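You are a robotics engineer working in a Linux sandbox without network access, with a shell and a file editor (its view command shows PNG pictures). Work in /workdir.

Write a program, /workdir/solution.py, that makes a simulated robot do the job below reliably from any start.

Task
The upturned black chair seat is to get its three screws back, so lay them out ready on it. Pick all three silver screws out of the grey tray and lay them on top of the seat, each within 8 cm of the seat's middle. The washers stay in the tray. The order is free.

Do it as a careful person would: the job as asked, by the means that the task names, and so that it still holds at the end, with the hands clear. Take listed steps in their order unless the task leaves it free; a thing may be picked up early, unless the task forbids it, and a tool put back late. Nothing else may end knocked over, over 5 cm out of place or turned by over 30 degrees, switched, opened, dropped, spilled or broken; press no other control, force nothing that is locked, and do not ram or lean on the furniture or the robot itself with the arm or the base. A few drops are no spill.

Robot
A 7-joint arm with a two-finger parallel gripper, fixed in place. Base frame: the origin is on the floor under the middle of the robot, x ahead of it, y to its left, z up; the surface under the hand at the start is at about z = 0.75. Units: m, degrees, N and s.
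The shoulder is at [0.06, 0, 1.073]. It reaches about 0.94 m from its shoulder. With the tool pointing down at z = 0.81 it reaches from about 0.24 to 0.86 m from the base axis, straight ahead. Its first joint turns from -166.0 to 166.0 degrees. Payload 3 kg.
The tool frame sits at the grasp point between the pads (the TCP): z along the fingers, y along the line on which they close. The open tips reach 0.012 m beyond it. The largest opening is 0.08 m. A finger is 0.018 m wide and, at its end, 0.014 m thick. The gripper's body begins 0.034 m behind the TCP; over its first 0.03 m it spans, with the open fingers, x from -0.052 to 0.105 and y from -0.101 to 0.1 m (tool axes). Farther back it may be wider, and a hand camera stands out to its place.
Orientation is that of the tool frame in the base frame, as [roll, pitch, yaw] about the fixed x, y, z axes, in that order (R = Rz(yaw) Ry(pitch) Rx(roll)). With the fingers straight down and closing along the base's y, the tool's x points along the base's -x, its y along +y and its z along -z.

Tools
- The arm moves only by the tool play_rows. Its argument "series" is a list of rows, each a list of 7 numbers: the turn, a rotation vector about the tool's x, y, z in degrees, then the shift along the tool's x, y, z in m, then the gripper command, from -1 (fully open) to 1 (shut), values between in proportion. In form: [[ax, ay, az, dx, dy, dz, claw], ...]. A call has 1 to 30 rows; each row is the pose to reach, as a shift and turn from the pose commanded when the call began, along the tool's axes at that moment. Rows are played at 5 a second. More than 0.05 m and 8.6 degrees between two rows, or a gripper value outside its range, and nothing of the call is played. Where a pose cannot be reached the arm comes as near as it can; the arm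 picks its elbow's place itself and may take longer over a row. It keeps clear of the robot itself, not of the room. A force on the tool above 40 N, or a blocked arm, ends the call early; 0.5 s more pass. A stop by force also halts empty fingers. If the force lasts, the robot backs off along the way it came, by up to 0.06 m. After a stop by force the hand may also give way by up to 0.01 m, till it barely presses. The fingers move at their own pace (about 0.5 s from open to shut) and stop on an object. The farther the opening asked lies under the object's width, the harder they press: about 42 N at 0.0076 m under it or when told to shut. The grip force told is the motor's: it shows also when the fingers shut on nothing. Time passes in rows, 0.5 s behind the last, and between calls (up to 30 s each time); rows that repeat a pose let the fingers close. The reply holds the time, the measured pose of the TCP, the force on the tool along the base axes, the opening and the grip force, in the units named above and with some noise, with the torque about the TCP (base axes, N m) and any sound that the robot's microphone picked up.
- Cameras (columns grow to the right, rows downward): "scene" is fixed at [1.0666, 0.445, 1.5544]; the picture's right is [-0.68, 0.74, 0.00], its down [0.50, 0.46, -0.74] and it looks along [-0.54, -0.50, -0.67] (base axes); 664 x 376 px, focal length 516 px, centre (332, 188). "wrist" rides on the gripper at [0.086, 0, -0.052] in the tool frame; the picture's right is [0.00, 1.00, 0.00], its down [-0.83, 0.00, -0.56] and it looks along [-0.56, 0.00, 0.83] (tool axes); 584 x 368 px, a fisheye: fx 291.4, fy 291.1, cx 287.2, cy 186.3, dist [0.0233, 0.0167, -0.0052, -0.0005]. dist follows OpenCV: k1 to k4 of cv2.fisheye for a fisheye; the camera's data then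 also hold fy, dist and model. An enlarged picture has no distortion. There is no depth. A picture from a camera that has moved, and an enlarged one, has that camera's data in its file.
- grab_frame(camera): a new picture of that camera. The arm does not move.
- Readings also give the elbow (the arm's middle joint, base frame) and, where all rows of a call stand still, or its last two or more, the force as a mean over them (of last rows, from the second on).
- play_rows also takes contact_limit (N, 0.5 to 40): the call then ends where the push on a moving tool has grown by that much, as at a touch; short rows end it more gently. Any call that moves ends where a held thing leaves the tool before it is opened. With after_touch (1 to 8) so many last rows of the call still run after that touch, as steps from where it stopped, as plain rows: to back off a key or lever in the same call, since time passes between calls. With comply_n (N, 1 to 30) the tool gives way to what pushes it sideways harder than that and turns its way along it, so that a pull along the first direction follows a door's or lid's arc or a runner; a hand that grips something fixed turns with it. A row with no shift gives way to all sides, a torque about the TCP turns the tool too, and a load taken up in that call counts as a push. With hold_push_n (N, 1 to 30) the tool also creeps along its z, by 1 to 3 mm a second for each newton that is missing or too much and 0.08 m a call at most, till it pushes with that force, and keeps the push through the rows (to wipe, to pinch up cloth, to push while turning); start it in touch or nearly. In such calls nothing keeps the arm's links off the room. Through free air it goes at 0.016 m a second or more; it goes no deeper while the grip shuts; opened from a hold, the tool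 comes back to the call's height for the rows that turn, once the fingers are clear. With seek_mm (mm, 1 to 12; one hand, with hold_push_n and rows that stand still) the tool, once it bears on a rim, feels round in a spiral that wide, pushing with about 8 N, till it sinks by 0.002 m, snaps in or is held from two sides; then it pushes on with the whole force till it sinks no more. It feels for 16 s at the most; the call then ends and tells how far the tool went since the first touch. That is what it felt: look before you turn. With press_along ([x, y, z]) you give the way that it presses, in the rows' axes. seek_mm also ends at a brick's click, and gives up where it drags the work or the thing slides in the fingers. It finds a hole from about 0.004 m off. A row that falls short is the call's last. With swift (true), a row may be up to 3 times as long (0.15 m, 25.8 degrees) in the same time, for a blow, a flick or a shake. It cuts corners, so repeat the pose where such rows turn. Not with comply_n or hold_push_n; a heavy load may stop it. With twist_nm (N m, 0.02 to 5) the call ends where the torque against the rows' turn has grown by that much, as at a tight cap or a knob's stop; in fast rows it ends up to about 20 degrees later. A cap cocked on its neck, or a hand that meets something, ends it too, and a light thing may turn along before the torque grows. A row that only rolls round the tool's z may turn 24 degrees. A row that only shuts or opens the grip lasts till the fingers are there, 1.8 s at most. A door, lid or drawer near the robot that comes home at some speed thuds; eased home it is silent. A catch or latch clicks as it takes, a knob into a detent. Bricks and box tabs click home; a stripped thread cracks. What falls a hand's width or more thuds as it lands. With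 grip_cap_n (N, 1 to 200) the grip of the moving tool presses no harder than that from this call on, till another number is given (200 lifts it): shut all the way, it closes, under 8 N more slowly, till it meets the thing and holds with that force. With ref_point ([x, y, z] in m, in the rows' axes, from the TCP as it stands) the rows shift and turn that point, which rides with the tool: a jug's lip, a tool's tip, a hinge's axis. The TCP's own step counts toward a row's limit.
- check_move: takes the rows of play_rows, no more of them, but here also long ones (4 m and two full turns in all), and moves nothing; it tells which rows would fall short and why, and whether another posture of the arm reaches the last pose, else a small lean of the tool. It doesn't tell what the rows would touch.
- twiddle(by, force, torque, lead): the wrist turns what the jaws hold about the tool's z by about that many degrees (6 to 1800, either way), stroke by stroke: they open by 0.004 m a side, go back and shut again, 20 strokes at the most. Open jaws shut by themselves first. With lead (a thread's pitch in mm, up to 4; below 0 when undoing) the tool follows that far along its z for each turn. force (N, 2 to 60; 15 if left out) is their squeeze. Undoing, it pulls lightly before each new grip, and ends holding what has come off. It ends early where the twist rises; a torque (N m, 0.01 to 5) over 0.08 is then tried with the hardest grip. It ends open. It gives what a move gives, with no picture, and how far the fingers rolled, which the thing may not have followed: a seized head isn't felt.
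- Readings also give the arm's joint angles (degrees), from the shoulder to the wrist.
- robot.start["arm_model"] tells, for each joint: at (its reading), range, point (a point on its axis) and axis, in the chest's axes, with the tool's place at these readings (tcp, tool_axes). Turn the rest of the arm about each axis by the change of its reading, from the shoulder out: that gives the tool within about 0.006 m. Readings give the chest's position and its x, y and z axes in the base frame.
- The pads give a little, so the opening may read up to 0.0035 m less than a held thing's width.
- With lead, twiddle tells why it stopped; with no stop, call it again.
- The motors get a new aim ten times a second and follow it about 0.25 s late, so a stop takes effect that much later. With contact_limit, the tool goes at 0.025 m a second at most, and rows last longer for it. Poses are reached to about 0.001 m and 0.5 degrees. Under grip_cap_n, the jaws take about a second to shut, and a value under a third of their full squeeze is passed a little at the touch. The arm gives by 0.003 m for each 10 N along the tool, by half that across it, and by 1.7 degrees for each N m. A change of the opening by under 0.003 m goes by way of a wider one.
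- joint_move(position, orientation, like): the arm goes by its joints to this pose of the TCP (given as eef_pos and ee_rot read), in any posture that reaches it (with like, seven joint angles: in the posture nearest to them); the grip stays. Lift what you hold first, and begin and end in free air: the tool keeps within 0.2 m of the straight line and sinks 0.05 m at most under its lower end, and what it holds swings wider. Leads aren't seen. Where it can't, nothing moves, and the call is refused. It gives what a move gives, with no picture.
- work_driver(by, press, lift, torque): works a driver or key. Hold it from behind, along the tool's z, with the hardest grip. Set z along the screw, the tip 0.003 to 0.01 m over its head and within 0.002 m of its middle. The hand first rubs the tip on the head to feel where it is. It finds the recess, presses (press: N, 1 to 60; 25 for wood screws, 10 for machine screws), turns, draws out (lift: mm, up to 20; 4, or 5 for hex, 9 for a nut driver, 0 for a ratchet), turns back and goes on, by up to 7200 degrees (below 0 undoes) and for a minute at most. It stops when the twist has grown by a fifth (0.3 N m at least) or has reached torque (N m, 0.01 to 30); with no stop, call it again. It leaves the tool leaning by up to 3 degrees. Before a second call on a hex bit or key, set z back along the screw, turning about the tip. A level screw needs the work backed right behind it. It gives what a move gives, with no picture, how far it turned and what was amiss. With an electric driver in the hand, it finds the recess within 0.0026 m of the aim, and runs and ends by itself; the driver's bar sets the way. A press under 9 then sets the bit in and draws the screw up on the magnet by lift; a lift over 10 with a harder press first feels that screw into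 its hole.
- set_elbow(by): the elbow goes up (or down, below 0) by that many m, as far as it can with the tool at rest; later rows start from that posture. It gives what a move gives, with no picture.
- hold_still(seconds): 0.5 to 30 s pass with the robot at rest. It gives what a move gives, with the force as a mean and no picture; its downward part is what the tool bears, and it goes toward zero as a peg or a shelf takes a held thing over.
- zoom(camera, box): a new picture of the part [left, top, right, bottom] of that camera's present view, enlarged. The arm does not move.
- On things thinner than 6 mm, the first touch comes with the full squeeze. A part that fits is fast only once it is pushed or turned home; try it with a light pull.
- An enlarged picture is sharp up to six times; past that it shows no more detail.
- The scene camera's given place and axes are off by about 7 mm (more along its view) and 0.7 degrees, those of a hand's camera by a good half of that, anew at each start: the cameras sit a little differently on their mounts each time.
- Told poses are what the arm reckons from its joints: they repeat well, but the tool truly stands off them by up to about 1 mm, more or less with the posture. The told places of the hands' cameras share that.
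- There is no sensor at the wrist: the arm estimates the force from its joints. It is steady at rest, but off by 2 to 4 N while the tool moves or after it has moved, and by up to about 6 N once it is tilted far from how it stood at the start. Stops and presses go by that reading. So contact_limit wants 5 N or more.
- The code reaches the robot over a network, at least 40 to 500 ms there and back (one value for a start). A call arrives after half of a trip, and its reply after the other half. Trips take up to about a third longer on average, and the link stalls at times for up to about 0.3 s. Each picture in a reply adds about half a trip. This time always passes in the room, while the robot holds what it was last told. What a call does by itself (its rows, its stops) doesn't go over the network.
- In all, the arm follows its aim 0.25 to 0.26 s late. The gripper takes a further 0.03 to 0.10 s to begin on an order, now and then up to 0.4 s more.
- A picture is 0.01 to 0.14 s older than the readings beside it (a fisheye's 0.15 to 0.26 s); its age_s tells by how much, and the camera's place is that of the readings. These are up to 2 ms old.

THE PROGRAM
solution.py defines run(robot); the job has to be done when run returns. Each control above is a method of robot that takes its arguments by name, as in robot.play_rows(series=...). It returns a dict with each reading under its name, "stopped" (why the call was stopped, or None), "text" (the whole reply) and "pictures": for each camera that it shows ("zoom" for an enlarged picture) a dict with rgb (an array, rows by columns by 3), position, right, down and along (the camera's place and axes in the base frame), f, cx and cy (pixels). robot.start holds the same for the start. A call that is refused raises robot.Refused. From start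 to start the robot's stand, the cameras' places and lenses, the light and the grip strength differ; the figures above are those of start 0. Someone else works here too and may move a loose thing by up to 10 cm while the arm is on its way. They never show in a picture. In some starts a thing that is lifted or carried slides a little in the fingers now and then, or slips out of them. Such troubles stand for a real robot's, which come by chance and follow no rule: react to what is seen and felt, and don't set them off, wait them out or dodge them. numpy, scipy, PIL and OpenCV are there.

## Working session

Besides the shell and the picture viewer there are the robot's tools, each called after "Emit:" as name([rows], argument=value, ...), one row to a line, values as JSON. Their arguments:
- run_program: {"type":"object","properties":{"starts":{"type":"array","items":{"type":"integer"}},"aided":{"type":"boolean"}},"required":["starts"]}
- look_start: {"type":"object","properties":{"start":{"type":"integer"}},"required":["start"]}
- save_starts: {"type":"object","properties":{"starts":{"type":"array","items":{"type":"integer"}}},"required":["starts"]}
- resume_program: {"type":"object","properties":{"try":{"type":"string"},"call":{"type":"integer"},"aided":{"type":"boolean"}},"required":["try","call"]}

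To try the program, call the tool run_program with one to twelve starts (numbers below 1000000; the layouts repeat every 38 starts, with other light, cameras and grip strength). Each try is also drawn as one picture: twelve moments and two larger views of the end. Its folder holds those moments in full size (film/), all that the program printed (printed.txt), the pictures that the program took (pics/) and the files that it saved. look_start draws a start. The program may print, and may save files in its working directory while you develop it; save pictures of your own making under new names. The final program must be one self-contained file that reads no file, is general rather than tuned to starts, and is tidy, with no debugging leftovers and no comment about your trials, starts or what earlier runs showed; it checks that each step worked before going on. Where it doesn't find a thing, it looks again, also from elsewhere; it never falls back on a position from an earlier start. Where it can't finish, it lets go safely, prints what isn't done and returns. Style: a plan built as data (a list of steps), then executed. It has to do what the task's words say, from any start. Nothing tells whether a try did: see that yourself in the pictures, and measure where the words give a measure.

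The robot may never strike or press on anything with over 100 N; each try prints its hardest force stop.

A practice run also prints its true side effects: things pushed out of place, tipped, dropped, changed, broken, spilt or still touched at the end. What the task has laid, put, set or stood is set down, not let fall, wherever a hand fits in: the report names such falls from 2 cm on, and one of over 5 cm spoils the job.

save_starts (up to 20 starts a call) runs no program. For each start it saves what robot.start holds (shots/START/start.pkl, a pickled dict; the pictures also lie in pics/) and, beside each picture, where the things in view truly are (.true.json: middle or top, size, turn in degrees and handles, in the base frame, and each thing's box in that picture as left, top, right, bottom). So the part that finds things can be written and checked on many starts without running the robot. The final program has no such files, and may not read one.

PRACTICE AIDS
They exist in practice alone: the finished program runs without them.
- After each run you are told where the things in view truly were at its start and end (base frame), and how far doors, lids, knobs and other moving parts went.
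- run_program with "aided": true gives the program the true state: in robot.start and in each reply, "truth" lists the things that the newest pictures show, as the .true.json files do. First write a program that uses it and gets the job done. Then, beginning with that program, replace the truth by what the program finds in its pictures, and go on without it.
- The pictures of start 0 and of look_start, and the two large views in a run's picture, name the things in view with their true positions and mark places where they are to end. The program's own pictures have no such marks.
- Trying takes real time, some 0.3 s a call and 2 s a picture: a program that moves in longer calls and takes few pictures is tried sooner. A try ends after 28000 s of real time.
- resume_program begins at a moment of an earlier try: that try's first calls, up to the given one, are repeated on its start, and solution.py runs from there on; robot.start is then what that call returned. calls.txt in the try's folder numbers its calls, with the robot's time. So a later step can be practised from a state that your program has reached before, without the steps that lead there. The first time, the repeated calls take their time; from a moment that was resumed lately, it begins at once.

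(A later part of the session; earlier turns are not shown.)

```bash
cd /workdir && sed -n 1,330p solution.py
```

```text
"""Take the three screws out of the tray and lay them on the middle of the chair seat.

Things are found by matching their outlines to the edges in top-down views made
from the camera pictures. The job is a list of steps; each step checks its own
result, and after a setback the list is built anew from what is still to do.
"""
from collections import deque, namedtuple
from contextlib import suppress
from dataclasses import dataclass, replace
from functools import partial
from itertools import chain, combinations, product

import cv2
import numpy as np
from scipy import ndimage, optimize
from scipy.spatial.transform import Rotation

# The things (m). Outlines are given about each thing's own middle.
TABLE_Z = 0.75
SEAT_Z = TABLE_Z + 0.08
SEAT_OUTLINE = np.array([
    (-0.235, 0.12), (-0.225, 0.175), (-0.195, 0.215), (-0.15, 0.232), (0.0, 0.225),
    (0.19, 0.2), (0.23, 0.18), (0.248, 0.14), (0.247, 0.0), (0.226, -0.16),
    (0.208, -0.207), (0.165, -0.227), (0.0, -0.234), (-0.17, -0.23), (-0.22, -0.205),
    (-0.24, -0.16), (-0.248, -0.02)])
SEAT_TAPES = np.array([(-0.187, 0.182), (-0.064, 0.181), (0.061, 0.174),
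                       (-0.205, -0.194), (-0.077, -0.199), (0.045, -0.199)])
TAPE_RADIUS = 0.012
SEAT_BULGE = ((TABLE_Z + 0.017, TABLE_Z + 0.04), (-0.004, 0.012))  # heights, and the side's overhang at each
TRAY_FLOOR_Z = TABLE_Z + 0.012
TRAY_RIM_Z = TABLE_Z + 0.04
TRAY_RIM = np.array([0.088, 0.061])  # half sizes
TRAY_MOUTH = np.array([0.071, 0.044])
TRAY_FLOOR = np.array([0.068, 0.041])
SCREW_COUNT = 3
SCREW_LENGTH = 0.026
HEAD_RADIUS = 0.0055
SHANK_RADIUS = 0.003
TIP_TO_HEAD = 0.023
SHANK_PROFILE = ((0.0, 0.0027), (0.0216, 0.0027))  # distance from the tip, radius
HEAD_PROFILE = ((0.0216, 0.0047), (0.0225, 0.0055), (0.0234, 0.0053), (0.0248, 0.0042), (0.0257, 0.0025))
WASHER_RADII = (0.009, 0.0032)
WASHER_HEIGHT = 0.0016

# The hand (m), in the tool frame.
FULL_OPENING = 0.08
WRIST_RANGE = (-108, 200)  # degrees of yaw from the arm's bearing
TIP_REACH = 0.012
FINGER_HALF_WIDTH = 0.009
PAD_REACH = np.array([0.008, 0.013])  # the usable half size of the shut fingers' end
FINGER_PROFILE = ((-0.02, -0.005), (0.026, 0.014))  # z, and a finger's thickness at each
BODY_PROFILE = ((-0.052, -0.1), (-0.052, -0.07), (-0.052, -0.043), (-0.033, -0.034), (0.0, -0.034),
                (0.033, -0.034), (0.055, -0.043), (0.08, -0.043), (0.105, -0.043), (0.105, -0.07))
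BODY_POINTS = np.array([(x, y, z) for x, z in BODY_PROFILE for y in np.linspace(-0.101, 0.101, 9)])

# How the job is done.
GRIP_FORCE = 20.0
TOUCH_FORCE = 6.0
TRAVEL_Z = SEAT_Z + 0.06
CARRY_Z = SEAT_Z + 0.045
OVERVIEW_Z = TABLE_Z + 0.4
LOOK_TURNS = (0, 40, -35, 75)
LOOK_HALF_WIDTH = 0.09
FARTHEST_LOOK = 0.84
RUN_IN = 0.035
LEAST_ROOM = 0.0005
RELEASE_GAP = 0.004
LAY_LEAN = 20.0
SLOTS = ((-0.006, -0.04), (-0.006, -0.004), (-0.006, 0.032))  # from the seat's middle
SPOT_HALF_SIZE = np.array([0.036, 0.03])
SPOT_RADIUS = 0.05
GOAL_RADIUS = 0.058
MOST_SETBACKS = 18

# Patches of table that the wrist camera is checked on (mm).
PATCH_HALF = 15
PATCH_REACH = 30

# The least outline fits and picture contrasts that count as a find.
SEAT_FIT = 0.33
TRAY_FIT = 0.5
WASHER_FIT = 0.65
SCREW_FIT = {"standing": 0.55, "lying": 0.38}
CROSS_CONTRAST = 0.06
SHANK_BRIGHTNESS = 0.2
SHANK_WARMTH = 0.018
THREAD_CONTRAST = 0.004


class Setback(Exception):
    """A step did not have its result."""


class OutOfReach(Setback):
    """The arm cannot take the pose."""


class Cramped(Setback):
    """The fingers have no room round a screw, but it can be drawn into the open."""


class Slipped(Setback):
    """The screw has left the fingers."""


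# ---------------------------------------------------------------- geometry

def at_height(points, z):
    """The same places on the floor plan, at height z."""
    flat = np.asarray(points, float)[..., :2]
    return np.concatenate([flat, np.full(flat.shape[:-1] + (1,), z)], axis=-1)


def plan_distance(a, b):
    return np.linalg.norm(np.asarray(a)[..., :2] - np.asarray(b)[..., :2], axis=-1)


def turned(points, yaw):
    c, s = np.cos(np.radians(yaw)), np.sin(np.radians(yaw))
    return np.asarray(points) @ np.array([[c, s], [-s, c]])


def rectangle(half):
    return half * np.array([(1, 1), (-1, 1), (-1, -1), (1, -1)])


def circle(radius, count=24):
    angles = np.linspace(0, 2 * np.pi, count, endpoint=False)
    return radius * np.c_[np.cos(angles), np.sin(angles)]


def hull(points):
    order = cv2.convexHull(np.float32(1000 * points), returnPoints=False)
    return points[order.ravel()]


def outside_by(polygon, points):
    """How far the points lie outside a convex polygon; below zero inside."""
    sides = np.roll(polygon, -1, axis=0) - polygon
    normals = np.c_[sides[:, 1], -sides[:, 0]] / np.linalg.norm(sides, axis=1)[:, None]
    normals *= np.sign(normals[0] @ (polygon[0] - polygon.mean(axis=0)))
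    return (np.asarray(points)[..., :2] @ normals.T - (normals * polygon).sum(axis=1)).max(axis=-1)


def edge_samples(polygon, spacing):
    """Evenly spaced points round a polygon, and the doubled angle of the normal at each."""
    corners = np.append(polygon @ [1, 1j], polygon[0] @ [1, 1j])
    sides = np.diff(corners)
    run = np.r_[0, np.cumsum(abs(sides))]
    marks = np.arange(spacing / 2, run[-1], spacing)
    side = np.searchsorted(run, marks) - 1
    way = sides[side] / abs(sides[side])
    points = corners[side] + way * (marks - run[side])
    return np.c_[points.real, points.imag], -way ** 2


@dataclass(frozen=True)
class Place:
    """Where a thing is on the floor plan, and how well its outline matched there."""
    xy: np.ndarray
    yaw: float = 0.0
    score: float = 0.0

    def put(self, outline):
        return self.xy + turned(outline, self.yaw)

    def own(self, points):
        """Points in the thing's own axes."""
        return turned(points - self.xy, -self.yaw)


def if_it_fits(place, least):
    return place if place.score >= least else None


@dataclass(frozen=True)
class Screw:
    """A screw whose head is at xy: "standing" on its tip, or "lying" and pointing along yaw."""
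    xy: np.ndarray
    yaw: float
    posture: str
    ground: float
    score: float = 0.0

    @property
    def lying(self):
        return self.posture == "lying"

    @property
    def head(self):
        return at_height(self.xy, self.ground + (HEAD_RADIUS if self.lying else TIP_TO_HEAD))

    @property
    def top(self):
        return at_height(self.xy, self.ground + (2 * HEAD_RADIUS if self.lying else SCREW_LENGTH))

    @property
    def axis(self):
        """The way from the head to the tip."""
        dip = (HEAD_RADIUS - SHANK_RADIUS) / TIP_TO_HEAD if self.lying else 1.0
        return at_height(turned([np.sqrt(1 - dip ** 2), 0], self.yaw), -dip)

    @property
    def tip(self):
        return self.head + TIP_TO_HEAD * self.axis

    @property
    def middle(self):
        return self.tip - SCREW_LENGTH / 2 * self.axis

    @property
    def spine(self):
        return np.linspace(self.head, self.tip, 7)

    def surface(self, profile):
        """Rings of points on the shank or the head."""
        axis = self.axis
        across = at_height(turned([0, 1], self.yaw), 0)
        ring = circle(1.0) @ np.array([across, np.cross(axis, across)])
        return np.vstack([self.tip - along * axis + radius * ring for along, radius in profile])


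# ---------------------------------------------------------------- pictures

@dataclass(frozen=True)
class View:
    """A picture with its camera: the rows of axes are right, down and along."""
    rgb: np.ndarray
    position: np.ndarray
    axes: np.ndarray
    focal: np.ndarray
    centre: np.ndarray
    fisheye: object

    @classmethod
    def of(cls, picture):
        return cls(np.asarray(picture["rgb"], np.uint8), np.array(picture["position"], float),
                   np.array([picture["right"], picture["down"], picture["along"]], float),
                   np.array([picture["f"], picture.get("fy", picture["f"])]),
                   np.array([picture["cx"], picture["cy"]]),
                   picture["dist"] if picture.get("model") == "fisheye" else None)

    def remounted(self, error):
        """The view with the camera shifted and turned along its own axes."""
        return replace(self, position=self.position + error[:3] @ self.axes,
                       axes=Rotation.from_rotvec(error[3:]).as_matrix() @ self.axes)

    def pixels(self, points):
        local = (points - self.position) @ self.axes.T
        flat = local[..., :2] / np.maximum(local[..., 2:], 1e-3)
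        if self.fisheye is not None:
            radius = np.maximum(np.linalg.norm(flat, axis=-1, keepdims=True), 1e-9)
            angle = np.arctan(radius)
            flat = flat / radius * angle * np.polyval([*self.fisheye[::-1], 1], angle ** 2)
        return self.centre + self.focal * flat

    def colours(self, points):
        """The colours at rows of points."""
        pixels = np.float32(self.pixels(points) - 0.5)
        return np.sqrt(cv2.remap(self.rgb, pixels, None, cv2.INTER_LINEAR) / 255 + 1e-4)

    def cast(self, points, z):
        """Where the lines of sight through the points meet the level z."""
        rays = points - self.position
        return self.position[:2] + rays[..., :2] * (z - self.position[2]) / rays[..., 2:]


class TopView:
    """A square of the level z as seen in a view, with the direction of its edges."""

    def __init__(self, view, centre, z, half, step, blur=1.0):
        self.view, self.z, self.step = view, z, step
        self.origin = np.asarray(centre)[:2] - half
        ticks = np.arange(round(2 * half / step) + 1) * step
        self.grid = self.origin + np.stack(np.meshgrid(ticks, ticks), axis=-1)
        pixels = np.float32(view.pixels(at_height(self.grid, z)) - 0.5)
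        self.seen = ((pixels > 0) & (pixels < np.array(view.rgb.shape[1::-1]) - 1)).all(axis=-1)
        light = np.sqrt(np.float32(view.rgb) / 255)
        shrink = view.focal[0] * step / np.linalg.norm(at_height(centre, z) - view.position)
        if shrink > 1:
            light = cv2.GaussianBlur(light, (0, 0), shrink / 2)
        self.image = cv2.remap(light, pixels, None, cv2.INTER_LINEAR, borderMode=cv2.BORDER_REPLICATE)
        self.edges = self._edges(blur)

    def _edges(self, blur):
        """Per pixel, the doubled angle of the gradient; its size nears 1 on a clear edge."""
        smooth = cv2.GaussianBlur(self.image, (0, 0), blur)
        slope = cv2.Sobel(smooth, -1, 1, 0) + 1j * cv2.Sobel(smooth, -1, 0, 1)
        energy = (abs(slope) ** 2).sum(axis=-1)
        grain = np.median(energy[self.seen]) if self.seen.any() else 0.0
        return self.seen * (slope ** 2).sum(axis=-1) / (energy + 4 * grain + 1e-4)

    def read(self, values, points):
        return ndimage.map_coordinates(values, ((points - self.origin) / self.step).T[::-1], order=1)

    def fit(self, points, normals):
        """How well an outline agrees with the edges, from -1 to 1."""
        return float((self.read(self.edges, points) * normals.conj()).real.mean())

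    def fit_everywhere(self, offsets, normals):
        """The same for the outline put about each pixel in turn."""
        cells = np.rint(offsets / self.step).astype(int)
        reach = abs(cells).max()
        kernel = np.zeros((2 * reach + 1,) * 2, complex)
        np.add.at(kernel, (cells[:, 1] + reach, cells[:, 0] + reach), normals / len(normals))
        return sum(cv2.filter2D(np.float32(part(self.edges)), -1, np.float32(part(kernel)),
                                borderType=cv2.BORDER_CONSTANT) for part in (np.real, np.imag))

    def peaks(self, scores, least, apart, most):
        """Row and column of the best local maxima."""
        summit = scores == ndimage.maximum_filter(scores, round(2 * apart / self.step) + 1)
        cells = np.argwhere(summit & (scores > least))
        return sorted(map(tuple, cells), key=lambda cell: -scores[cell])[:most]


def polish(fit, guess, steps):
    """Climb from guess (a Place or a Screw) to the xy and yaw that fit best."""
    def moved(change):
        return replace(guess, xy=guess.xy + change[:2] * steps[0], yaw=guess.yaw + change[2] * steps[1])

    best = optimize.minimize(
        lambda change: -fit(moved(change)), np.zeros(3), method="Nelder-Mead",
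        options={"initial_simplex": np.vstack([np.zeros(3), np.eye(3)]),
                 "xatol": 0.15, "fatol": 0.005, "maxfev": 60})
    return replace(moved(best.x), score=-best.fun)


def join(samples):
    return tuple(np.concatenate(part) for part in zip(*samples))
```

```bash
cd /workdir && sed -n 330,780p solution.py
```

```text
def locate(top, parts, yaws):
    """The best place for a thing whose parts, of equal weight, are (level polygons, height)."""
    def outline(place):
        samples = [join(edge_samples(top.view.cast(at_height(place.put(polygon), z), top.z), top.step)
                        for polygon in polygons) for polygons, z in parts]
        share = np.mean([len(points) for points, _ in samples])
        return join((points, normals * share / len(points)) for points, normals in samples)

    centre = top.grid.mean(axis=(0, 1))
    best = Place(centre, score=-1.0)
    for yaw in yaws:
        points, normals = outline(Place(centre, yaw))
        scores = top.fit_everywhere(points - centre, normals)
        cell = np.unravel_index(scores.argmax(), scores.shape)
        if scores[cell] > best.score:
            best = Place(top.grid[cell], yaw, scores[cell])
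    return polish(lambda place: top.fit(*outline(place)), best, (top.step, 1.5))


def find_seat(view, near, within):
    top = TopView(view, near, SEAT_Z, within + 0.3, 0.005, blur=1.2)
    tapes = [tape + circle(TAPE_RADIUS) for tape in SEAT_TAPES]
    return locate(top, [([SEAT_OUTLINE], SEAT_Z), (tapes, SEAT_Z)], range(-180, 180, 3))


def find_tray(view, near, within, step):
    top = TopView(view, near, TRAY_RIM_Z, within + 0.1, step)
    parts = [([rectangle(TRAY_RIM)], TRAY_RIM_Z), ([rectangle(TRAY_MOUTH)], TRAY_RIM_Z - 0.004)]
    return locate(top, parts, range(-90, 90, 3))


def screw_outline(top, screw):
    """The free edges of the shank and of the head as they show in a top view."""
    shank, head = (hull(top.view.cast(screw.surface(profile), top.z))
                   for profile in (SHANK_PROFILE, HEAD_PROFILE))
    parts = []
    for own, other in ((shank, head), (head, shank)):
        points, normals = edge_samples(own, 0.0007)
        free = outside_by(other, points) > 0.0004
        parts.append((points[free], normals[free]))
    return parts


def screw_fit(top, screw):
    """Head and shank both have to fit, unless the head hides the shank."""
    shank, head = screw_outline(top, screw)
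    fits = [top.fit(*part) for part in (shank, head) if len(part[0]) > 12]
    return (min(fits) + top.fit(*join([shank, head]))) / 2


def screw_guesses(top, like, on_ground):
    """Rough places of screws in the posture of like."""
    yaws = range(0, 360, 10) if like.lying else [0]
    maps = []
    for yaw in yaws:
        shank, head = screw_outline(top, replace(like, yaw=yaw))
        scores = [top.fit_everywhere(points - like.xy, normals)
                  for points, normals in ([head, shank] if like.lying else [head])]
        maps.append(np.min(scores, axis=0))
    best, scores = np.argmax(maps, axis=0), np.max(maps, axis=0) * on_ground(top.grid)
    return [replace(like, xy=top.grid[cell], yaw=yaws[best[cell]])
            for cell in top.peaks(scores, 0.25, 0.004, 14)]


def shows_recess(view, screw):
    """Whether the top of the head has a cross in it, which a washer or a hole has not."""
    rings = np.array([circle(radius, 32) for radius in (0.0018, 0.0024, 0.003)])
    shades = view.colours(at_height(screw.xy + rings, screw.ground + SCREW_LENGTH - 0.0005)).mean(axis=(0, 2))
    return abs(np.fft.rfft(shades)[4]) / shades.sum() > CROSS_CONTRAST


def shows_shank(view, screw):
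    """Whether the shank is brighter than both its sides or, on light ground, warmer and threaded."""
    across = np.cross(screw.axis, screw.middle - view.position)
    across /= np.linalg.norm(across)
    line = screw.tip - np.linspace(0.003, 0.018, 60)[:, None] * screw.axis
    shank, *sides = (view.colours(line + (aside + np.linspace(-0.001, 0.001, 5))[:, None, None] * across).mean(axis=0)
                     for aside in (0, -0.0048, 0.0048))
    steps = np.median(shank, axis=0) - np.median(sides, axis=1)
    shades = shank.mean(axis=1)
    ripple = np.median(abs(shades - ndimage.gaussian_filter1d(shades, 3, mode="nearest")))
    return (steps.mean(axis=1).min() > SHANK_BRIGHTNESS
            or ((steps[:, 1] - steps[:, 2]).min() > SHANK_WARMTH and ripple > THREAD_CONTRAST))


def fitted(top, screw):
    return polish(partial(screw_fit, top), screw, (0.0006, 4.0))


def same_picture_part(view, a, b):
    spines = [view.cast(screw.spine, a.ground) for screw in (a, b)]
    close = plan_distance(spines[0][:, None], spines[1]) < 0.005
    return max(close.any(axis=0).mean(), close.any(axis=1).mean()) > 0.5


def find_screws(view, centre, half, levels):
    """The screws in a square about centre, on any of the levels, standing or lying."""
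    square = centre + np.array(list(product(np.linspace(-half, half, 19), repeat=2)))
    matches = []
    for (ground, on_ground), (posture, least) in product(levels, SCREW_FIT.items()):
        if not on_ground(square).any():
            continue
        like = Screw(centre, 0.0, posture, ground)
        top = TopView(view, centre, like.head[2], half, 0.0005, blur=1.3)
        is_screw = shows_shank if like.lying else shows_recess
        tried = [fitted(top, guess) for guess in screw_guesses(top, like, on_ground)]
        matches += [fitted(top, screw) for screw in tried if screw.score > least and is_screw(view, screw)]
    screws = []
    for match in sorted(matches, key=lambda screw: -screw.score):
        if not any(same_picture_part(view, screw, match) for screw in screws):
            screws.append(match)
    return screws


def still_there(view, screw):
    again = fitted(TopView(view, screw.xy, screw.head[2], 0.04, 0.0005, blur=1.3), screw)
    return again.score > min(SCREW_FIT.values()) and plan_distance(again.middle, screw.middle) < 0.003


def find_washers(view, tray):
    top = TopView(view, tray.xy, TRAY_FLOOR_Z + WASHER_HEIGHT, 0.09, 0.0005)
    scores = top.fit_everywhere(*join(edge_samples(circle(radius, 48), 0.0007) for radius in WASHER_RADII))
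    scores *= outside_by(tray.put(rectangle(TRAY_FLOOR)), top.grid) < 0
    return [Place(top.grid[cell], score=scores[cell]) for cell in top.peaks(scores, WASHER_FIT, 0.008, 8)]


def resting_levels(view, tray, seat):
    """Each level that a screw can rest on, with a test of where the view shows it."""
    def off(polygon, z, points, ground):
        return outside_by(polygon, view.cast(at_height(points, ground + 0.005), max(z, ground + 0.005)))

    cushion, rim, floor, mouth = seat.put(hull(SEAT_OUTLINE)), *(
        tray.put(rectangle(half)) for half in (TRAY_RIM, TRAY_FLOOR, TRAY_MOUTH))
    return [
        (SEAT_Z, lambda points: outside_by(cushion, points) < 0),
        (TRAY_FLOOR_Z, lambda points: outside_by(floor, points) < 0),
        (TRAY_RIM_Z - 0.002, lambda points: (outside_by(rim, points) < 0) & (outside_by(mouth, points) > 0)),
        (TABLE_Z, lambda points: (off(cushion, SEAT_Z, points, TABLE_Z) > 0) & (outside_by(cushion, points) > -0.02)
         & (off(rim, TRAY_RIM_Z, points, TABLE_Z) > 0) & (outside_by(rim, points) > -0.005))]


# ---------------------------------------------------------------- arm and cameras

class Pose(namedtuple("Pose", "position yaw pitch")):
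    """Fingers down. At yaw 0 the camera is on the robot's side; pitch lifts that side."""

    @property
    def axes(self):
        return Rotation.from_euler("ZY", [self.yaw, 180 + self.pitch], degrees=True).as_matrix()

    def at(self, z):
        return self._replace(position=at_height(self.position, z))

    def raised(self, by):
        return self.at(self.position[2] + by)

    def shifted(self, by):
        return self._replace(position=self.position + by)

    def drawn_back(self, by):
        return self.shifted(-by * self.axes[:, 2])


class Arm:
    def __init__(self, robot):
        self.robot = robot
        self.opening = FULL_OPENING
        self.holding = False
        self.pose = Pose(None, 0.0, 0.0)
        self._note(robot.start)

    def _note(self, reply):
        self.width = reply["width"]
        self.axes = Rotation.from_euler("xyz", reply["ee_rot"], degrees=True).as_matrix()
        yaw = np.degrees(np.arctan2(-self.axes[0, 1], self.axes[1, 1]))
        yaw += 360 * round((self.pose.yaw - yaw) / 360)
        self.pose = Pose(np.array(reply["eef_pos"]), yaw, np.degrees(np.arcsin(self.axes[2, 0])))

    def _row(self, pose):
        turn = Rotation.from_matrix(self.axes.T @ pose.axes).as_rotvec(degrees=True)
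        shift = self.axes.T @ (pose.position - self.pose.position)
        return [float(value) for value in (*turn, *shift, 1 - 2 * self.opening / FULL_OPENING)]

    def _between(self, waypoints, stride):
        poses = []
        for a, b in zip([self.pose, *waypoints], waypoints):
            turn = np.hypot(b.yaw - a.yaw, b.pitch - a.pitch)
            count = int(max(np.linalg.norm(b.position - a.position) / stride, turn / 7.5)) + 1
            poses += [Pose(*(p + (q - p) * (i + 1) / count for p, q in zip(a, b))) for i in range(count)]
        return poses

    def follow(self, waypoints, stride=0.035, rest=1, **limits):
        """Go straight from pose to pose. Tells whether something stopped the arm."""
        poses = self._between(waypoints, stride) + [waypoints[-1]] * rest
        for first in range(0, len(poses), 20):
            part = poses[first:first + 20]
            reply = self.robot.play_rows(series=[self._row(pose) for pose in part], **limits)
            self.pose = part[len(part) // 2]
            self._note(reply)
            if self.holding and self.width < SHANK_RADIUS:
                self.holding = False
                raise Slipped("the screw slipped out of the fingers")
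            if reply["stopped"]:
                return True
        return False

    def move(self, *waypoints, stride=0.035):
        """A move through free air that has to arrive."""
        goal = waypoints[-1]
        for _ in range(2):
            if self.follow(waypoints, stride):
                if self.holding:
                    self.follow([self.pose], rest=3)
                raise Setback("the arm was stopped on its way")
            if np.linalg.norm(self.pose.position - goal.position) < 0.004:
                return
            waypoints = [goal]
        raise Setback("the arm fell short of its goal")

    @property
    def clear_z(self):
        return CARRY_Z if self.holding else TRAVEL_Z

    def rise(self):
        if self.pose.position[2] < self.clear_z - 0.004:
            self.move(self.pose.at(self.clear_z), stride=0.012)

    def travel(self, goal):
        """Up, across and down, clear of the seat and the tray."""
        self.rise()
        self.move(goal.at(max(goal.position[2], self.clear_z)), goal)

    def travel_open(self, goal):
        """The fingers open wide once they are clear, which takes them out of the picture."""
        self.rise()
        self.opening = FULL_OPENING
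        self.travel(goal)

    def feel_down(self, way, expected_z):
        """Sink slowly along the way, to its end or to a touch; one above expected_z has to be felt twice."""
        for _ in range(2):
            rest = [pose for pose in way[:-1] if pose.position[2] < self.pose.position[2]] + way[-1:]
            touched = self.follow(rest, stride=0.003, contact_limit=TOUCH_FORCE)
            if not touched or self.pose.position[2] < expected_z:
                break
        return touched

    def set_opening(self, opening):
        self.holding, self.opening = False, opening
        self.follow([self.pose], rest=2)

    def shut(self):
        self.opening = 0.0
        self.follow([self.pose], rest=5, grip_cap_n=GRIP_FORCE)

    def reaches(self, *poses):
        steps = self._between(poses, stride=0.3)
        steps = steps[::-1][::len(steps) // 25 + 1][::-1]
        return "fall short" not in self.robot.check_move(series=[self._row(pose) for pose in steps])["text"]


class Eyes:
    """The two cameras, with corrections for how they sit on their mounts."""

    def __init__(self, robot):
        self.robot = robot
        self.wrist_shift = np.zeros(3)
        self.wrist_error = np.zeros(6)
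        self.scene_shift = np.zeros(3)

    def scene(self):
        view = View.of(self.robot.grab_frame(camera="scene")["pictures"]["scene"])
        return replace(view, position=view.position + self.scene_shift)

    def wrist(self):
        return self.corrected(View.of(self.robot.grab_frame(camera="wrist")["pictures"]["wrist"]))

    def wrist_enlarged(self, share, top):
        """A square from the middle columns; its size and top edge are shares of the height."""
        rows, columns = np.shape(self.robot.start["pictures"]["wrist"]["rgb"])[:2]
        box = [(columns - share * rows) / 2, top * rows, (columns + share * rows) / 2, (top + share) * rows]
        reply = self.robot.zoom(camera="wrist", box=[round(edge) for edge in box])
        return self.corrected(View.of(reply["pictures"]["zoom"]))

    def corrected(self, view):
        return replace(view, position=view.position + self.wrist_shift).remounted(self.wrist_error)

    def calibrate(self, shots, centre):
        """Fit the wrist camera's corrections to shots of the table: (view, TCP, tool axes)."""
        links = np.vstack([np.c_[axes, -np.eye(3)] for _, _, axes in shots])
        levers = np.concatenate([view.position - tcp for view, tcp, _ in shots])
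        shift = np.linalg.lstsq(links, levers, rcond=None)[0][3:] * [1, 1, 0]
        views = [replace(view, position=view.position + shift) for view, _, _ in shots]
        matches = table_matches(views, centre)

        def misfits(error):
            fixed = [view.remounted(error) for view in views]
            gaps = [np.subtract(*(fixed[i].cast(fixed[i].position + rays @ fixed[i].axes, TABLE_Z)
                                  for i, rays in pair)).ravel() for pair in matches]
            return np.r_[np.concatenate(gaps) / 0.0003, error[:3] / 0.005, error[3:] / 0.007]

        error = np.zeros(6)
        for tolerance in (16, 4, 1):
            error = optimize.least_squares(misfits, error, loss="cauchy", f_scale=tolerance, x_scale=0.003).x
        if (abs(misfits(error)) < 2).sum() < 120 or abs(error).max() > 0.04:
            raise Setback("the wrist camera's pictures of the table do not agree")
        self.wrist_shift, self.wrist_error = shift, error


def table_grain(top):
    """The fine pattern in a top view, at even contrast."""
    grey = top.image.mean(axis=-1)
    fine = cv2.GaussianBlur(grey, (0, 0), 1.2) - cv2.GaussianBlur(grey, (0, 0), 6)
    return fine / np.sqrt(cv2.GaussianBlur(fine ** 2, (0, 0), 4) + 1e-6)


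def patch_shift(first, second, cell):
    """The shift (columns, rows) from a patch of one pattern to its sharp match in another, or None."""
    patch, area = (pattern[tuple(slice(at - half, at + half + 1) for at in cell)]
                   for pattern, half in ((first, PATCH_HALF), (second, PATCH_HALF + PATCH_REACH)))
    scores = cv2.matchTemplate(area, patch, cv2.TM_CCOEFF_NORMED)
    corner = np.unravel_index(scores[3:-3, 3:-3].argmax(), scores[3:-3, 3:-3].shape)
    summit = scores[tuple(slice(at, at + 7) for at in corner)]
    foot = max(summit[::6].max(), summit[:, ::6].max())
    if summit[3, 3] < max(0.5, foot + 0.12):
        return None
    return (np.add(corner, ndimage.center_of_mass(np.maximum(summit - foot, 0))) - PATCH_REACH)[::-1]


def table_matches(views, centre):
    """For each pair of views, the lines of sight (camera axes) to patches of table that both show."""
    tops = [TopView(view, centre, TABLE_Z, 0.22, 0.001) for view in views]
    grains = [table_grain(top) for top in tops]
    margin = PATCH_HALF + PATCH_REACH
    matches = []
    for i, j in combinations(range(len(views)), 2):
        shared = ndimage.minimum_filter(tops[i].seen & tops[j].seen, 2 * PATCH_HALF + 1)
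        cells = product(range(margin, len(shared) - margin, PATCH_HALF), repeat=2)
        shifts = {cell: patch_shift(grains[i], grains[j], cell) for cell in cells if shared[cell]}
        ends = np.reshape([tops[i].grid[cell] + np.outer([0, tops[i].step], shift)
                           for cell, shift in shifts.items() if shift is not None], (-1, 2, 2))
        matches.append([(k, (at_height(ends[:, side], TABLE_Z) - views[k].position) @ views[k].axes.T)
                        for side, k in enumerate((i, j))])
    return matches


# ---------------------------------------------------------------- grasps

class Grasp(namedtuple("Grasp", "pose opening screw size cost")):
    """The hand at a screw, with its opening before it shuts and the size of the part that it takes."""

    @property
    def entry(self):
        """From here the fingers go in along their own line."""
        return self.pose.drawn_back(RUN_IN)

    @property
    def hover(self):
        return self.entry.at(max(self.entry.position[2] + 0.01, SEAT_Z + 0.015))

    def in_hand(self, point):
        return (point - self.pose.position) @ self.pose.axes

    def is_like(self, other):
        return (plan_distance(self.pose.position, other.pose.position) < 0.006
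                and abs((self.pose.yaw - other.pose.yaw + 90) % 180 - 90) < 20)


class Drag(namedtuple("Drag", "press shift cost")):
    """The shut fingertips rest on a screw's head as in press, and draw it along by shift."""

    @property
    def end(self):
        return self.press._replace(pose=self.press.pose.shifted(self.shift))


def bearing(point):
    return np.degrees(np.arctan2(point[1], point[0]))


def hand_points(grasp):
    """Points of the fingers, with the gap between them, and of the hand's body: at the grasp and its entry."""
    levels = np.array([TIP_REACH, *FINGER_PROFILE[0]])
    spans = grasp.opening / 2 + np.interp(levels, *FINGER_PROFILE)
    fingers = [(x, y, z) for z, span in zip(levels, spans)
               for x, y in product((-FINGER_HALF_WIDTH, FINGER_HALF_WIDTH), np.linspace(-span, span, 9))]
    axes = grasp.pose.axes
    return [grasp.pose.position + np.vstack([part, np.subtract(part, [0, 0, RUN_IN])]) @ axes.T
            for part in (fingers, BODY_POINTS)]


def room_from_screws(grasp, screws):
    """The least gap between the screws and the fingers, with the space between them."""
    room = np.inf
    for screw in screws:
        x, y, z = grasp.in_hand(screw.spine).T
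        span = grasp.opening / 2 + np.interp(z, *FINGER_PROFILE)
        gaps = np.max([abs(x) - FINGER_HALF_WIDTH, abs(y) - span, z - TIP_REACH], axis=0)
        room = min(room, gaps[0] - HEAD_RADIUS, gaps.min() - SHANK_RADIUS)
    return room


def room_from_furniture(points, ground, tray, seat):
    """The least gap between the points and what rises above the ground."""
    walls = np.maximum(outside_by(tray.put(rectangle(TRAY_RIM)), points),
                       -outside_by(tray.put(rectangle(TRAY_FLOOR)), points))
    cushion = outside_by(seat.put(hull(SEAT_OUTLINE)), points) - np.interp(points[:, 2], *SEAT_BULGE)
    return min((np.maximum(aside, points[:, 2] - top).min()
                for aside, top in ((walls, TRAY_RIM_Z), (cushion, SEAT_Z)) if top > ground), default=np.inf)


def room_for_hand(grasp, screws, tray, seat):
    """The least gap between the hand and anything but the screw it is after."""
    fingers, body = hand_points(grasp)
    return min(room_from_screws(grasp, [screw for screw in screws if screw is not grasp.screw]),
               room_from_furniture(fingers, grasp.screw.ground, tray, seat),
               room_from_furniture(body, 0.0, tray, seat), body[:, 2].min() - TABLE_Z)


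def hand_yaws(screw):
    """The yaws that the wrist can take over the screw, each with how far it is askew to a lying one."""
    least, most = bearing(screw.xy) + np.array(WRIST_RANGE)
    for twist in range(0, 360, 10):
        yaw = (screw.yaw * screw.lying + twist - least) % 360 + least
        if yaw < most:
            yield yaw, abs((twist + 90) % 180 - 90) * screw.lying


def wrist_cost(yaw, screw):
    return abs(yaw - bearing(screw.xy) / 2) / 90


def risk(grasp, room, failed):
    """The cost of little room, of a poor sighting and of like tries that came to nothing."""
    return 1200 * max(0.005 - room, 0) - 5 * grasp.screw.score + 6 * sum(grasp.is_like(other) for other in failed)


def holds(screw, askew):
    """Where the fingers can take the screw: point, size, the width it shows them at first, and cost."""
    if askew > 45:
        return [(screw.middle, SCREW_LENGTH, SCREW_LENGTH, (135 - askew) / 10)]
    head = (screw.head, 2 * HEAD_RADIUS, 2 * HEAD_RADIUS + askew * 0.0001, askew / 10)
    shank = (screw.tip - 0.006 * screw.axis, 2 * SHANK_RADIUS, 2 * SHANK_RADIUS + askew * 0.0003, 6 + askew / 10)
    return [head, shank] if screw.lying else [head]


def grasp_choices(screw):
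    """Ways to take the screw, each with a cost for how far it is from the plain way."""
    tip_gap = 0.0007 + WASHER_HEIGHT * (screw.ground == TRAY_FLOOR_Z)
```

```bash
cd /workdir && sed -n 780,1223p solution.py
```

```text
    tip_gap = 0.0007 + WASHER_HEIGHT * (screw.ground == TRAY_FLOOR_Z)
    for (yaw, askew), pitch in product(hand_yaws(screw), (0, -15, -28, 20, 35)):
        axes = Pose(None, yaw, pitch).axes
        for (point, size, width, hold_cost), spare, along in product(
                holds(screw, askew), (0.013, 0.007), (0, -0.0025, 0.0025, -0.005, 0.005)):
            inside, depth = along, 0.002
            if screw.lying:
                lowest = FINGER_HALF_WIDTH * abs(axes[2, 0]) - TIP_REACH * axes[2, 2]
                inside -= 0.00012 * pitch
                depth = (point[2] - screw.ground - lowest - tip_gap - inside * axes[2, 0]) / axes[2, 2]
            if depth > TIP_REACH - 0.001 or abs(inside) > FINGER_HALF_WIDTH - 0.002:
                continue
            cost = (hold_cost + abs(pitch) / 6 + abs(along) * 500 + (0.013 - spare) * 200
                    + max(depth - 0.008, 0) * 800 + wrist_cost(yaw, screw))
            yield Grasp(Pose(point - axes @ [inside, 0, depth], yaw, pitch), width + spare, screw, size, cost)


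def ranked_grasps(wanted, screws, washers, tray, seat, failed):
    """The grasps on any wanted screw that have room, best first."""
    ranked = []
    for grasp in chain.from_iterable(map(grasp_choices, wanted)):
        room = room_for_hand(grasp, screws, tray, seat)
        if room > LEAST_ROOM:
            fingers = hand_points(grasp)[0]
            low = fingers[fingers[:, 2] < TRAY_FLOOR_Z + 0.004]
            brushed = sum((plan_distance(low, washer.xy) < WASHER_RADII[0] + 0.001).any() for washer in washers)
            ranked.append(grasp._replace(cost=grasp.cost + 2 * brushed + risk(grasp, room, failed)))
    return sorted(ranked, key=lambda grasp: grasp.cost)


def openness(screw, others, tray, seat):
    """The mean gap from a screw's two ends to what is nearest to each."""
    return np.mean([min(0.035, room_from_furniture(end[None], screw.ground, tray, seat),
                        *(plan_distance(end, other.spine).min() for other in others))
                    for end in (screw.head, screw.tip)])


def presses(screw):
    """Ways to rest the shut fingertips on the head."""
    for (yaw, _), x, y in product(hand_yaws(screw), *np.linspace(-PAD_REACH, PAD_REACH, 11).T):
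        over = Pose(screw.top, yaw, 0.0)
        yield Grasp(over.shifted(-over.axes @ [x, y, TIP_REACH + 0.001]), 0.0, screw, 0.0, wrist_cost(yaw, screw))


def drags_on(screw, screws, tray, seat, failed):
    """The best drag from each press that has room.

    A standing screw tips over. A lying one rolls half as far as the fingers go
    across it, and has to stay under them all the way.
    """
    others = [other for other in screws if other is not screw]
    shifts = at_height(np.vstack([circle(length, 12) for length in (0.003, 0.006, 0.01, 0.016, 0.024)]), 0)
    lags = screw.lying * (shifts - np.outer(shifts @ screw.axis, screw.axis)) / 2
    gains = np.array([openness(replace(screw, xy=screw.xy + move[:2]), others, tray, seat) for move in shifts - lags])
    gains -= openness(screw, others, tray, seat)
    for press in presses(screw):
        room = room_for_hand(press, screws, tray, seat)
        useful = (gains > 0) & (abs(press.in_hand(screw.top - lags)[:, :2]) < PAD_REACH + 1e-4).all(axis=1)
        if room > LEAST_ROOM and useful.any():
            best = np.argmax(gains * useful)
            drag = Drag(press, shifts[best], press.cost + risk(press, room, failed) - 2500 * gains[best])
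            if room_for_hand(drag.end, [], tray, seat) > LEAST_ROOM:
                yield drag


def ranked_drags(wanted, screws, tray, seat, failed):
    """The ways to draw a wanted screw into the open, best first."""
    drags = (drag for screw in wanted for drag in drags_on(screw, screws, tray, seat, failed))
    return sorted(drags, key=lambda drag: drag.cost)


def free_spots(seat, screws):
    """Spots about the seat's middle, best first: clear of other screws and near one of the slots."""
    offsets = np.array([offset for offset in product(np.arange(-24, 25) * 0.002, repeat=2)
                        if np.hypot(*offset) < SPOT_RADIUS])
    cost = np.min([plan_distance(offsets, slot) + 0.003 * rank for rank, slot in enumerate(SLOTS)], axis=0)
    for screw in screws:
        apart = abs(seat.xy + offsets[:, None] - screw.spine[:, :2])
        cost += 20 * np.maximum((SPOT_HALF_SIZE - apart).min(axis=-1).max(axis=-1), 0)
    return seat.xy + offsets[np.argsort(cost)]


def tipping_poses(touch, lean, depth):
    """The hand's way as it lowers the head of a leaning screw round its tip, toward the robot."""
    head = touch.position + depth * touch.axes[:, 2]
    start = np.radians(lean)
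    length = (head[2] - SEAT_Z - 0.001) / np.cos(start)
    lowest = TIP_REACH - depth + RELEASE_GAP - 0.001
    if length * np.cos(start) < lowest + 0.002:
        return []
    tip = head - length * np.array([-np.sin(start), 0, np.cos(start)])
    poses = []
    for share in np.linspace(0, 1, 9)[1:]:
        angle = start + share * (np.arccos(lowest / length) - start)
        pose = Pose(tip + length * np.array([-np.sin(angle), 0, np.cos(angle)]), 0.0, touch.pitch * (1 - share))
        poses.append(pose.drawn_back(depth))
    return poses


# ---------------------------------------------------------------- the job

class Job:
    """What is known so far, and the steps. Each step raises Setback unless it had its result."""

    def __init__(self, robot):
        self.arm, self.eyes = Arm(robot), Eyes(robot)
        self.tray = self.seat = None
        self.calibrated = False
        self.setbacks = 0
        self.survey_bearings = deque([None, 0, 45, -30])
        self.washer_count = 0
        self.washers_kept = True
        self.laid = []          # where screws were set down, in the seat's own axes
        self.on_seat = []       # the screws last seen about the seat's middle
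        self.leads = []         # places outside the tray where a screw was seen or lost
        self.lost_at = None
        self.doubted = []       # screws that the last look before a grip did not show
        self.failed = []        # grasps that were blocked or took no screw
        self.grasp = self.drag = None

    # Looking

    def survey(self):
        """Rough places: from the scene camera, else from the wrist camera held high."""
        middle = np.array([0.6, 0.0])
        for _ in range(len(self.survey_bearings)):
            way = self.survey_bearings[0]
            self.survey_bearings.rotate(-1)
            if way is not None:
                self.arm.travel_open(Pose(at_height(turned([0.45, 0], way), OVERVIEW_Z), way, 10))
            view = self.eyes.scene() if way is None else self.eyes.wrist()
            self.tray = self.tray or if_it_fits(find_tray(view, middle, 0.55, 0.003), TRAY_FIT)
            self.seat = self.seat or if_it_fits(find_seat(view, middle, 0.5), SEAT_FIT)
            if self.tray and self.seat:
                return
        raise Setback(f"the {'seat' if self.tray else 'tray'} is not to be seen")

    def calibrate(self):
        turn = LOOK_TURNS[self.setbacks % len(LOOK_TURNS)] / 2
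        shots = []
        for yaw, pitch, ahead in ((-40, 0, 0.02), (50, 0, 0.02), (0, 25, 0.04)):
            self.arm.travel_open(Pose(at_height(self.tray.xy + [ahead, 0], SEAT_Z + 0.11), yaw + turn, pitch))
            shots.append((self.eyes.wrist(), self.arm.pose.position, self.arm.axes))
        self.eyes.calibrate(shots, self.tray.xy + [0.08, 0])
        self.calibrated = True

    def overview(self):
        """Measure the seat and the tray from above, and set the scene camera by the seat."""
        between = (self.tray.xy + 2 * self.seat.xy) / 3
        way = bearing(between)
        for back in (0.17, 0.08):
            self.arm.travel_open(Pose(at_height(between - turned([back, 0], way), OVERVIEW_Z), way, 10))
            view = self.eyes.wrist()
            seat = if_it_fits(find_seat(view, self.seat.xy, 0.15), SEAT_FIT)
            if seat:
                break
        self.seat = seat
        if not seat:
            raise Setback("the seat is not where it was")
        self.tray = if_it_fits(find_tray(view, self.tray.xy, 0.15, 0.002), TRAY_FIT) or self.tray
        from_scene = if_it_fits(find_seat(self.eyes.scene(), seat.xy, 0.06), SEAT_FIT)
        if from_scene:
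            self.eyes.scene_shift += at_height(seat.xy - from_scene.xy, 0)

    def _look_pose(self, point, attempt):
        """A pose in reach with the camera above the point, or None; each attempt turns the hand another way."""
        on_seat = outside_by(self.seat.put(hull(SEAT_OUTLINE)), point) < 0
        z = max(TRAVEL_Z, (SEAT_Z if on_seat else TRAY_FLOOR_Z) + 0.125)
        for yaw, (pitch, ahead) in product(np.roll(LOOK_TURNS, -attempt), ((20, 0.04), (0, 0.0), (0, -0.05))):
            pose = Pose(at_height(point + turned([ahead, 0], yaw), z), yaw, pitch)
            if plan_distance(pose.position, [0, 0]) < FARTHEST_LOOK - 0.004 * pitch and self.arm.reaches(pose):
                return pose
        return None

    def _close_view(self, point, attempt):
        pose = self._look_pose(point, attempt)
        if pose is None:
            raise OutOfReach("the camera cannot get above the place")
        self.arm.travel_open(pose)
        return self.eyes.wrist_enlarged(0.8, 0)

    def _tray_view(self, attempt):
        for _ in range(2):
            view, expected = self._close_view(self.tray.xy, attempt), self.tray.xy
            self.tray = (if_it_fits(find_tray(view, expected, 0.02, 0.001), TRAY_FIT)
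                         or if_it_fits(find_tray(self.eyes.wrist(), expected, 0.15, 0.002), TRAY_FIT))
            if not self.tray:
                raise Setback("the tray is not where it was")
            if plan_distance(self.tray.xy, expected) < 0.025:
                break
        return view

    def _screws_in(self, view, point):
        """All the screws about the point, and those of them that still have to be laid."""
        screws = find_screws(view, point, LOOK_HALF_WIDTH, resting_levels(view, self.tray, self.seat))
        laid = self._laid_among(screws)
        loose = [screw for screw in screws if not any(screw is other for other in laid)]
        self.leads = [lead for lead in self.leads if plan_distance(lead, point) > 0.05]
        self.leads += [screw.xy for screw in loose if screw.ground != TRAY_FLOOR_Z]
        return screws, loose

    def _laid_among(self, screws):
        """The screws that lie where they were set down, near enough to the seat's middle."""
        free = [screw for screw in screws if screw.lying and screw.ground == SEAT_Z
                and plan_distance(screw.middle, self.seat.xy) < GOAL_RADIUS]
        laid = []
        for offset in self.laid:
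            gaps = [plan_distance(screw.middle, self.seat.put(offset)) for screw in free]
            if gaps and min(gaps) < 0.018:
                laid.append(free.pop(np.argmin(gaps)))
        return laid

    def _search_points(self):
        """A grid along the way from the tray to the seat, nearest first to where a screw was lost."""
        run = self.seat.xy - self.tray.xy
        length = np.linalg.norm(run)
        grid = product(np.linspace(-0.1, length + 0.1, round(length / 0.11) + 3), (0, -0.12, 0.12))
        points = self.tray.xy + turned(list(grid), bearing(run))
        start = self.tray.xy if self.lost_at is None else self.lost_at
        return sorted(points, key=lambda point: plan_distance(point, start))

    def _grasp_near(self, point):
        """Look at the point, or into the tray if the point is in it. Gives the best grasp in reach, or None.

        Raises Cramped where a screw first has to be drawn into the open.
        """
        washers = []
        if outside_by(self.tray.put(rectangle(TRAY_MOUTH)), point) < 0:
            view, point = self._tray_view(self.setbacks), self.tray.xy
            washers = find_washers(view, self.tray)
            self.washer_count = self.washer_count or len(washers)
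        else:
            view = self._close_view(point, self.setbacks)
        screws, loose = self._screws_in(view, point)
        grasps = ranked_grasps(loose, screws, washers, self.tray, self.seat, self.failed)
        for grasp in grasps[:5] + grasps[5::len(grasps) // 25 + 1]:
            if self.arm.reaches(grasp.hover, grasp.entry, grasp.pose):
                return grasp
        for drag in ranked_drags(loose, screws, self.tray, self.seat, self.failed)[:60:6]:
            if self.arm.reaches(drag.press.hover, drag.press.pose, drag.end.pose):
                self.drag = drag
                raise Cramped("the fingers have no room round the screw")
        return None

    def find_screw(self):
        """Choose the next screw: where one was seen or lost, in the tray, or round about."""
        for point in [*self.leads, self.tray.xy, *self._search_points()]:
            with suppress(OutOfReach):
                self.grasp = self._grasp_near(point)
                if self.grasp:
                    return
        raise Setback("no screw to be seen that the fingers can get at")

    # Picking

    def draw_out(self):
        """Draw a cramped screw along under the fingertips; the next look shows what came of it."""
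        arm, drag, self.drag = self.arm, self.drag, None
        self.failed.append(drag.press)
        arm.travel(drag.press.hover)
        arm.set_opening(0.0)
        highest_z = drag.press.pose.position[2] + 0.003
        touched = arm.feel_down([drag.press.pose.raised(-0.007)], highest_z)
        if not touched or arm.pose.position[2] > highest_z:
            raise Setback("the screw was not felt at its height")
        pressing = arm.pose.raised(-0.0005)
        arm.follow([pressing, pressing.shifted(drag.shift)], stride=0.003, contact_limit=2 * TOUCH_FORCE)
        arm.rise()

    def approach(self):
        """Hover over the screw and see that it is still there, unless two looks have agreed on it."""
        screw = self.grasp.screw
        self.arm.opening = self.grasp.opening
        self.arm.travel(self.grasp.hover)
        self.arm.set_opening(self.grasp.opening)
        if any(plan_distance(screw.middle, other.middle) < 0.003 for other in self.doubted):
            return
        if not still_there(self.eyes.wrist_enlarged(0.5, 0.3), screw):
            self.doubted.append(screw)
            raise Setback("the screw is not where it was seen")

    def grip(self):
        arm, grasp = self.arm, self.grasp
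        least_z = grasp.pose.position[2] + 0.002
        touched = arm.feel_down([grasp.entry, grasp.pose], least_z)
        if arm.pose.position[2] > least_z:
            self._abandon("the fingers met something on their way in")
        if touched:
            arm.move(arm.pose.raised(0.0007))
        arm.shut()
        if not SHANK_RADIUS < arm.width < grasp.size + 0.004:
            arm.set_opening(grasp.opening)
            self._abandon("the fingers did not close on one screw")
        arm.holding = True
        self.leads = [lead for lead in self.leads if plan_distance(lead, grasp.screw.xy) > 0.008]
        self.on_seat = [other for other in self.on_seat if plan_distance(other.xy, grasp.screw.xy) > 0.008]

    def _abandon(self, reason):
        self.failed.append(self.grasp)
        self.lift()
        raise Setback(reason)

    def lift(self):
        """Back out the way the fingers came in. The arm tells if the screw is lost on the way."""
        if self.arm.pose.position[2] < self.grasp.entry.position[2]:
            self.arm.move(self.grasp.entry.raised(0.002), stride=0.008)
        self.arm.rise()

    # Laying

    def _lands_at(self, pose):
        """Where the screw's middle comes to lie when the hand goes down from this pose."""
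        screw = self.grasp.screw
        offset = pose.axes @ self.grasp.in_hand(screw.middle) if screw.lying else np.array([-0.006, 0, 0])
        return (pose.position + offset)[:2]

    def _laying_pose(self):
        """Over a free spot in reach. An upright screw leans, with its tip away from the robot."""
        grasp = self.grasp
        pitch = 0.0 if grasp.screw.lying else np.clip(grasp.pose.pitch - LAY_LEAN, -LAY_LEAN, 0)
        centred = Pose(np.zeros(3), 90.0 if grasp.size == SCREW_LENGTH else 0.0, pitch)
        spots = free_spots(self.seat, self.on_seat)
        while len(spots):
            pose = centred._replace(position=at_height(spots[0] - self._lands_at(centred), CARRY_Z))
            if self.arm.reaches(pose, pose.at(SEAT_Z + TIP_REACH)):
                return pose
            spots = spots[np.hypot(*spots.T) < np.hypot(*spots[0]) - 0.005]
        raise OutOfReach("the seat's middle is out of reach")

    def carry(self):
        """Bring the screw over the open table and the seat's near side; follow the seat if it has been moved."""
        if outside_by(self.seat.put(hull(SEAT_OUTLINE)), self.arm.pose.position) > 0:
            before_seat = self.seat.xy - turned([0.35, 0], bearing(self.seat.xy))
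            self.arm.travel(Pose(at_height(before_seat, CARRY_Z), 0.0, 0.0))
        for _ in range(3):
            self.arm.travel(self._laying_pose())
            seen = if_it_fits(find_seat(self.eyes.scene(), self.seat.xy, 0.15), SEAT_FIT)
            if not seen or plan_distance(seen.xy, self.seat.xy) < 0.015:
                return
            self.on_seat += [replace(screw, xy=seen.put(self.seat.own(screw.xy))) for screw in self.on_seat]
            self.seat = seen

    def lay(self):
        """Down to the touch; an upright screw is then tipped over its point before the fingers open."""
        arm, grasp = self.arm, self.grasp
        spot = self._lands_at(arm.pose)
        highest_z = SEAT_Z + SCREW_LENGTH + TIP_REACH
        if not arm.feel_down([arm.pose.at(SEAT_Z)], highest_z) or arm.pose.position[2] > highest_z:
            raise Setback("the seat was not felt at its height")
        arm.holding = False
        self.laid.append(self.seat.own(spot))
        tipping = [] if grasp.screw.lying else tipping_poses(
            arm.pose, grasp.pose.pitch - arm.pose.pitch, grasp.in_hand(grasp.screw.head)[2])
        arm.follow(tipping or [arm.pose.raised(0.0015)], contact_limit=2 * TOUCH_FORCE)
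        arm.set_opening(arm.width + 0.009)
        arm.rise()

    def inspect(self):
        """See that every screw set down so far lies there, within reach of the seat's middle."""
        expected = len(self.laid)
        for attempt in range(3):
            view = self._close_view(self.seat.xy, attempt)
            self.on_seat, loose = self._screws_in(view, self.seat.xy)
            laid = self._laid_among(self.on_seat)
            if len(laid) == expected or len(self.on_seat) >= expected:
                break
        self.laid = [self.seat.own(screw.middle[:2]) for screw in laid]
        if len(laid) < expected:
            self.lost_at = self.seat.xy
            raise Setback("a screw does not lie where it should")

    # Ending

    def check_washers(self):
        """Count the washers in the tray, from up to three sides."""
        self.washers_kept = any(len(find_washers(self._tray_view(attempt), self.tray)) >= self.washer_count
                                for attempt in range(3))

    def withdraw(self):
        self.arm.travel_open(self.arm.pose.at(max(self.arm.pose.position[2], SEAT_Z + 0.2)))

    def note(self, trouble):
        self.setbacks += 1
        if isinstance(trouble, Slipped):
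            self.lost_at = self.arm.pose.position[:2]
            self.leads.insert(0, self.lost_at)

    def let_go(self):
        """Set down what is held, right below the hand, and draw back."""
        with suppress(Setback, self.arm.robot.Refused):
            if self.arm.holding:
                self.arm.feel_down([self.arm.pose.at(TABLE_Z)], np.inf)
                self.arm.set_opening(self.grasp.opening)
        with suppress(Setback, self.arm.robot.Refused):
            self.withdraw()


Step = namedtuple("Step", "name action")

SURVEY = Step("find the tray and the seat", Job.survey)
CALIBRATE = Step("check the wrist camera", Job.calibrate)
OVERVIEW = Step("measure the seat and the tray", Job.overview)
DRAW_OUT = Step("draw a screw into the open", Job.draw_out)
PICK = [Step("find a screw", Job.find_screw),
        Step("approach the screw", Job.approach),
        Step("grip the screw", Job.grip),
        Step("lift the screw", Job.lift)]
PLACE = [Step("carry the screw to the seat", Job.carry),
         Step("lay the screw down", Job.lay)]
INSPECT = [OVERVIEW, Step("inspect the screws on the seat", Job.inspect)]
FINISH = [Step("check the washers", Job.check_washers), *INSPECT, Step("withdraw", Job.withdraw)]


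def build_plan(job):
    """The steps that are still to do."""
    to_lay = SCREW_COUNT - len(job.laid)
    if job.arm.holding:
        plan, to_lay = PLACE + INSPECT, to_lay - 1
    elif job.drag:
        plan = [DRAW_OUT]
    else:
        plan = [SURVEY] * (not (job.tray and job.seat)) + [CALIBRATE] * (not job.calibrated) + [OVERVIEW]
    return plan + (PICK + PLACE + INSPECT) * to_lay + FINISH


def run(robot):
    job = Job(robot)
    plan = build_plan(job)
    while plan:
        step = plan.pop(0)
        try:
            step.action(job)
        except (Setback, robot.Refused) as trouble:
            print(f"Setback in '{step.name}': {trouble}")
            job.note(trouble)
            if job.setbacks > MOST_SETBACKS:
                job.let_go()
                print(f"Not done: {len(job.laid)} of {SCREW_COUNT} screws are laid; gave up at '{step.name}'.")
                return
            plan = build_plan(job)
    distances = ", ".join(f"{100 * np.hypot(*offset):.1f}" for offset in job.laid)
    print(f"{len(job.laid)} screws lie on the seat, {distances} cm from its middle.")
    if not job.washers_kept:
        print("Not done: fewer washers are to be seen in the tray than at first.")
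```

```bash
cd /workdir && ls && ls dev && ls -t tries 2>/dev/null | head -20
```

```text
dev
mk.sh
pics
runs
shots
solution.py
src
start0
tab.py
tab.txt
v
F.pkl
R.pkl
R_7_0.0.pkl
R_7_0.1.pkl
R_7_0.3.pkl
R_9_0.05.pkl
an.py
base.py
c117.pkl
cal.py
calt.py
calt2.py
corner.py
drop.py
ds.py
e1.py
e2.py
e3.py
ed.py
ev.py
fa.py
feat.py
final_v1.py
fing.py
fitprof.py
full.py
geo.py
harness.py
insp.py
mc.py
mc2.py
mc3.py
mc4.py
mont.py
move.py
ms.pkl
probe.py
prof.py
rl.py
scatter.py
show.py
sm.sh
src_bak1
t1.py
t117.py
t2.py
t3.py
thr.py
touch.py
trace.py
truthtab.py
vis.py
```

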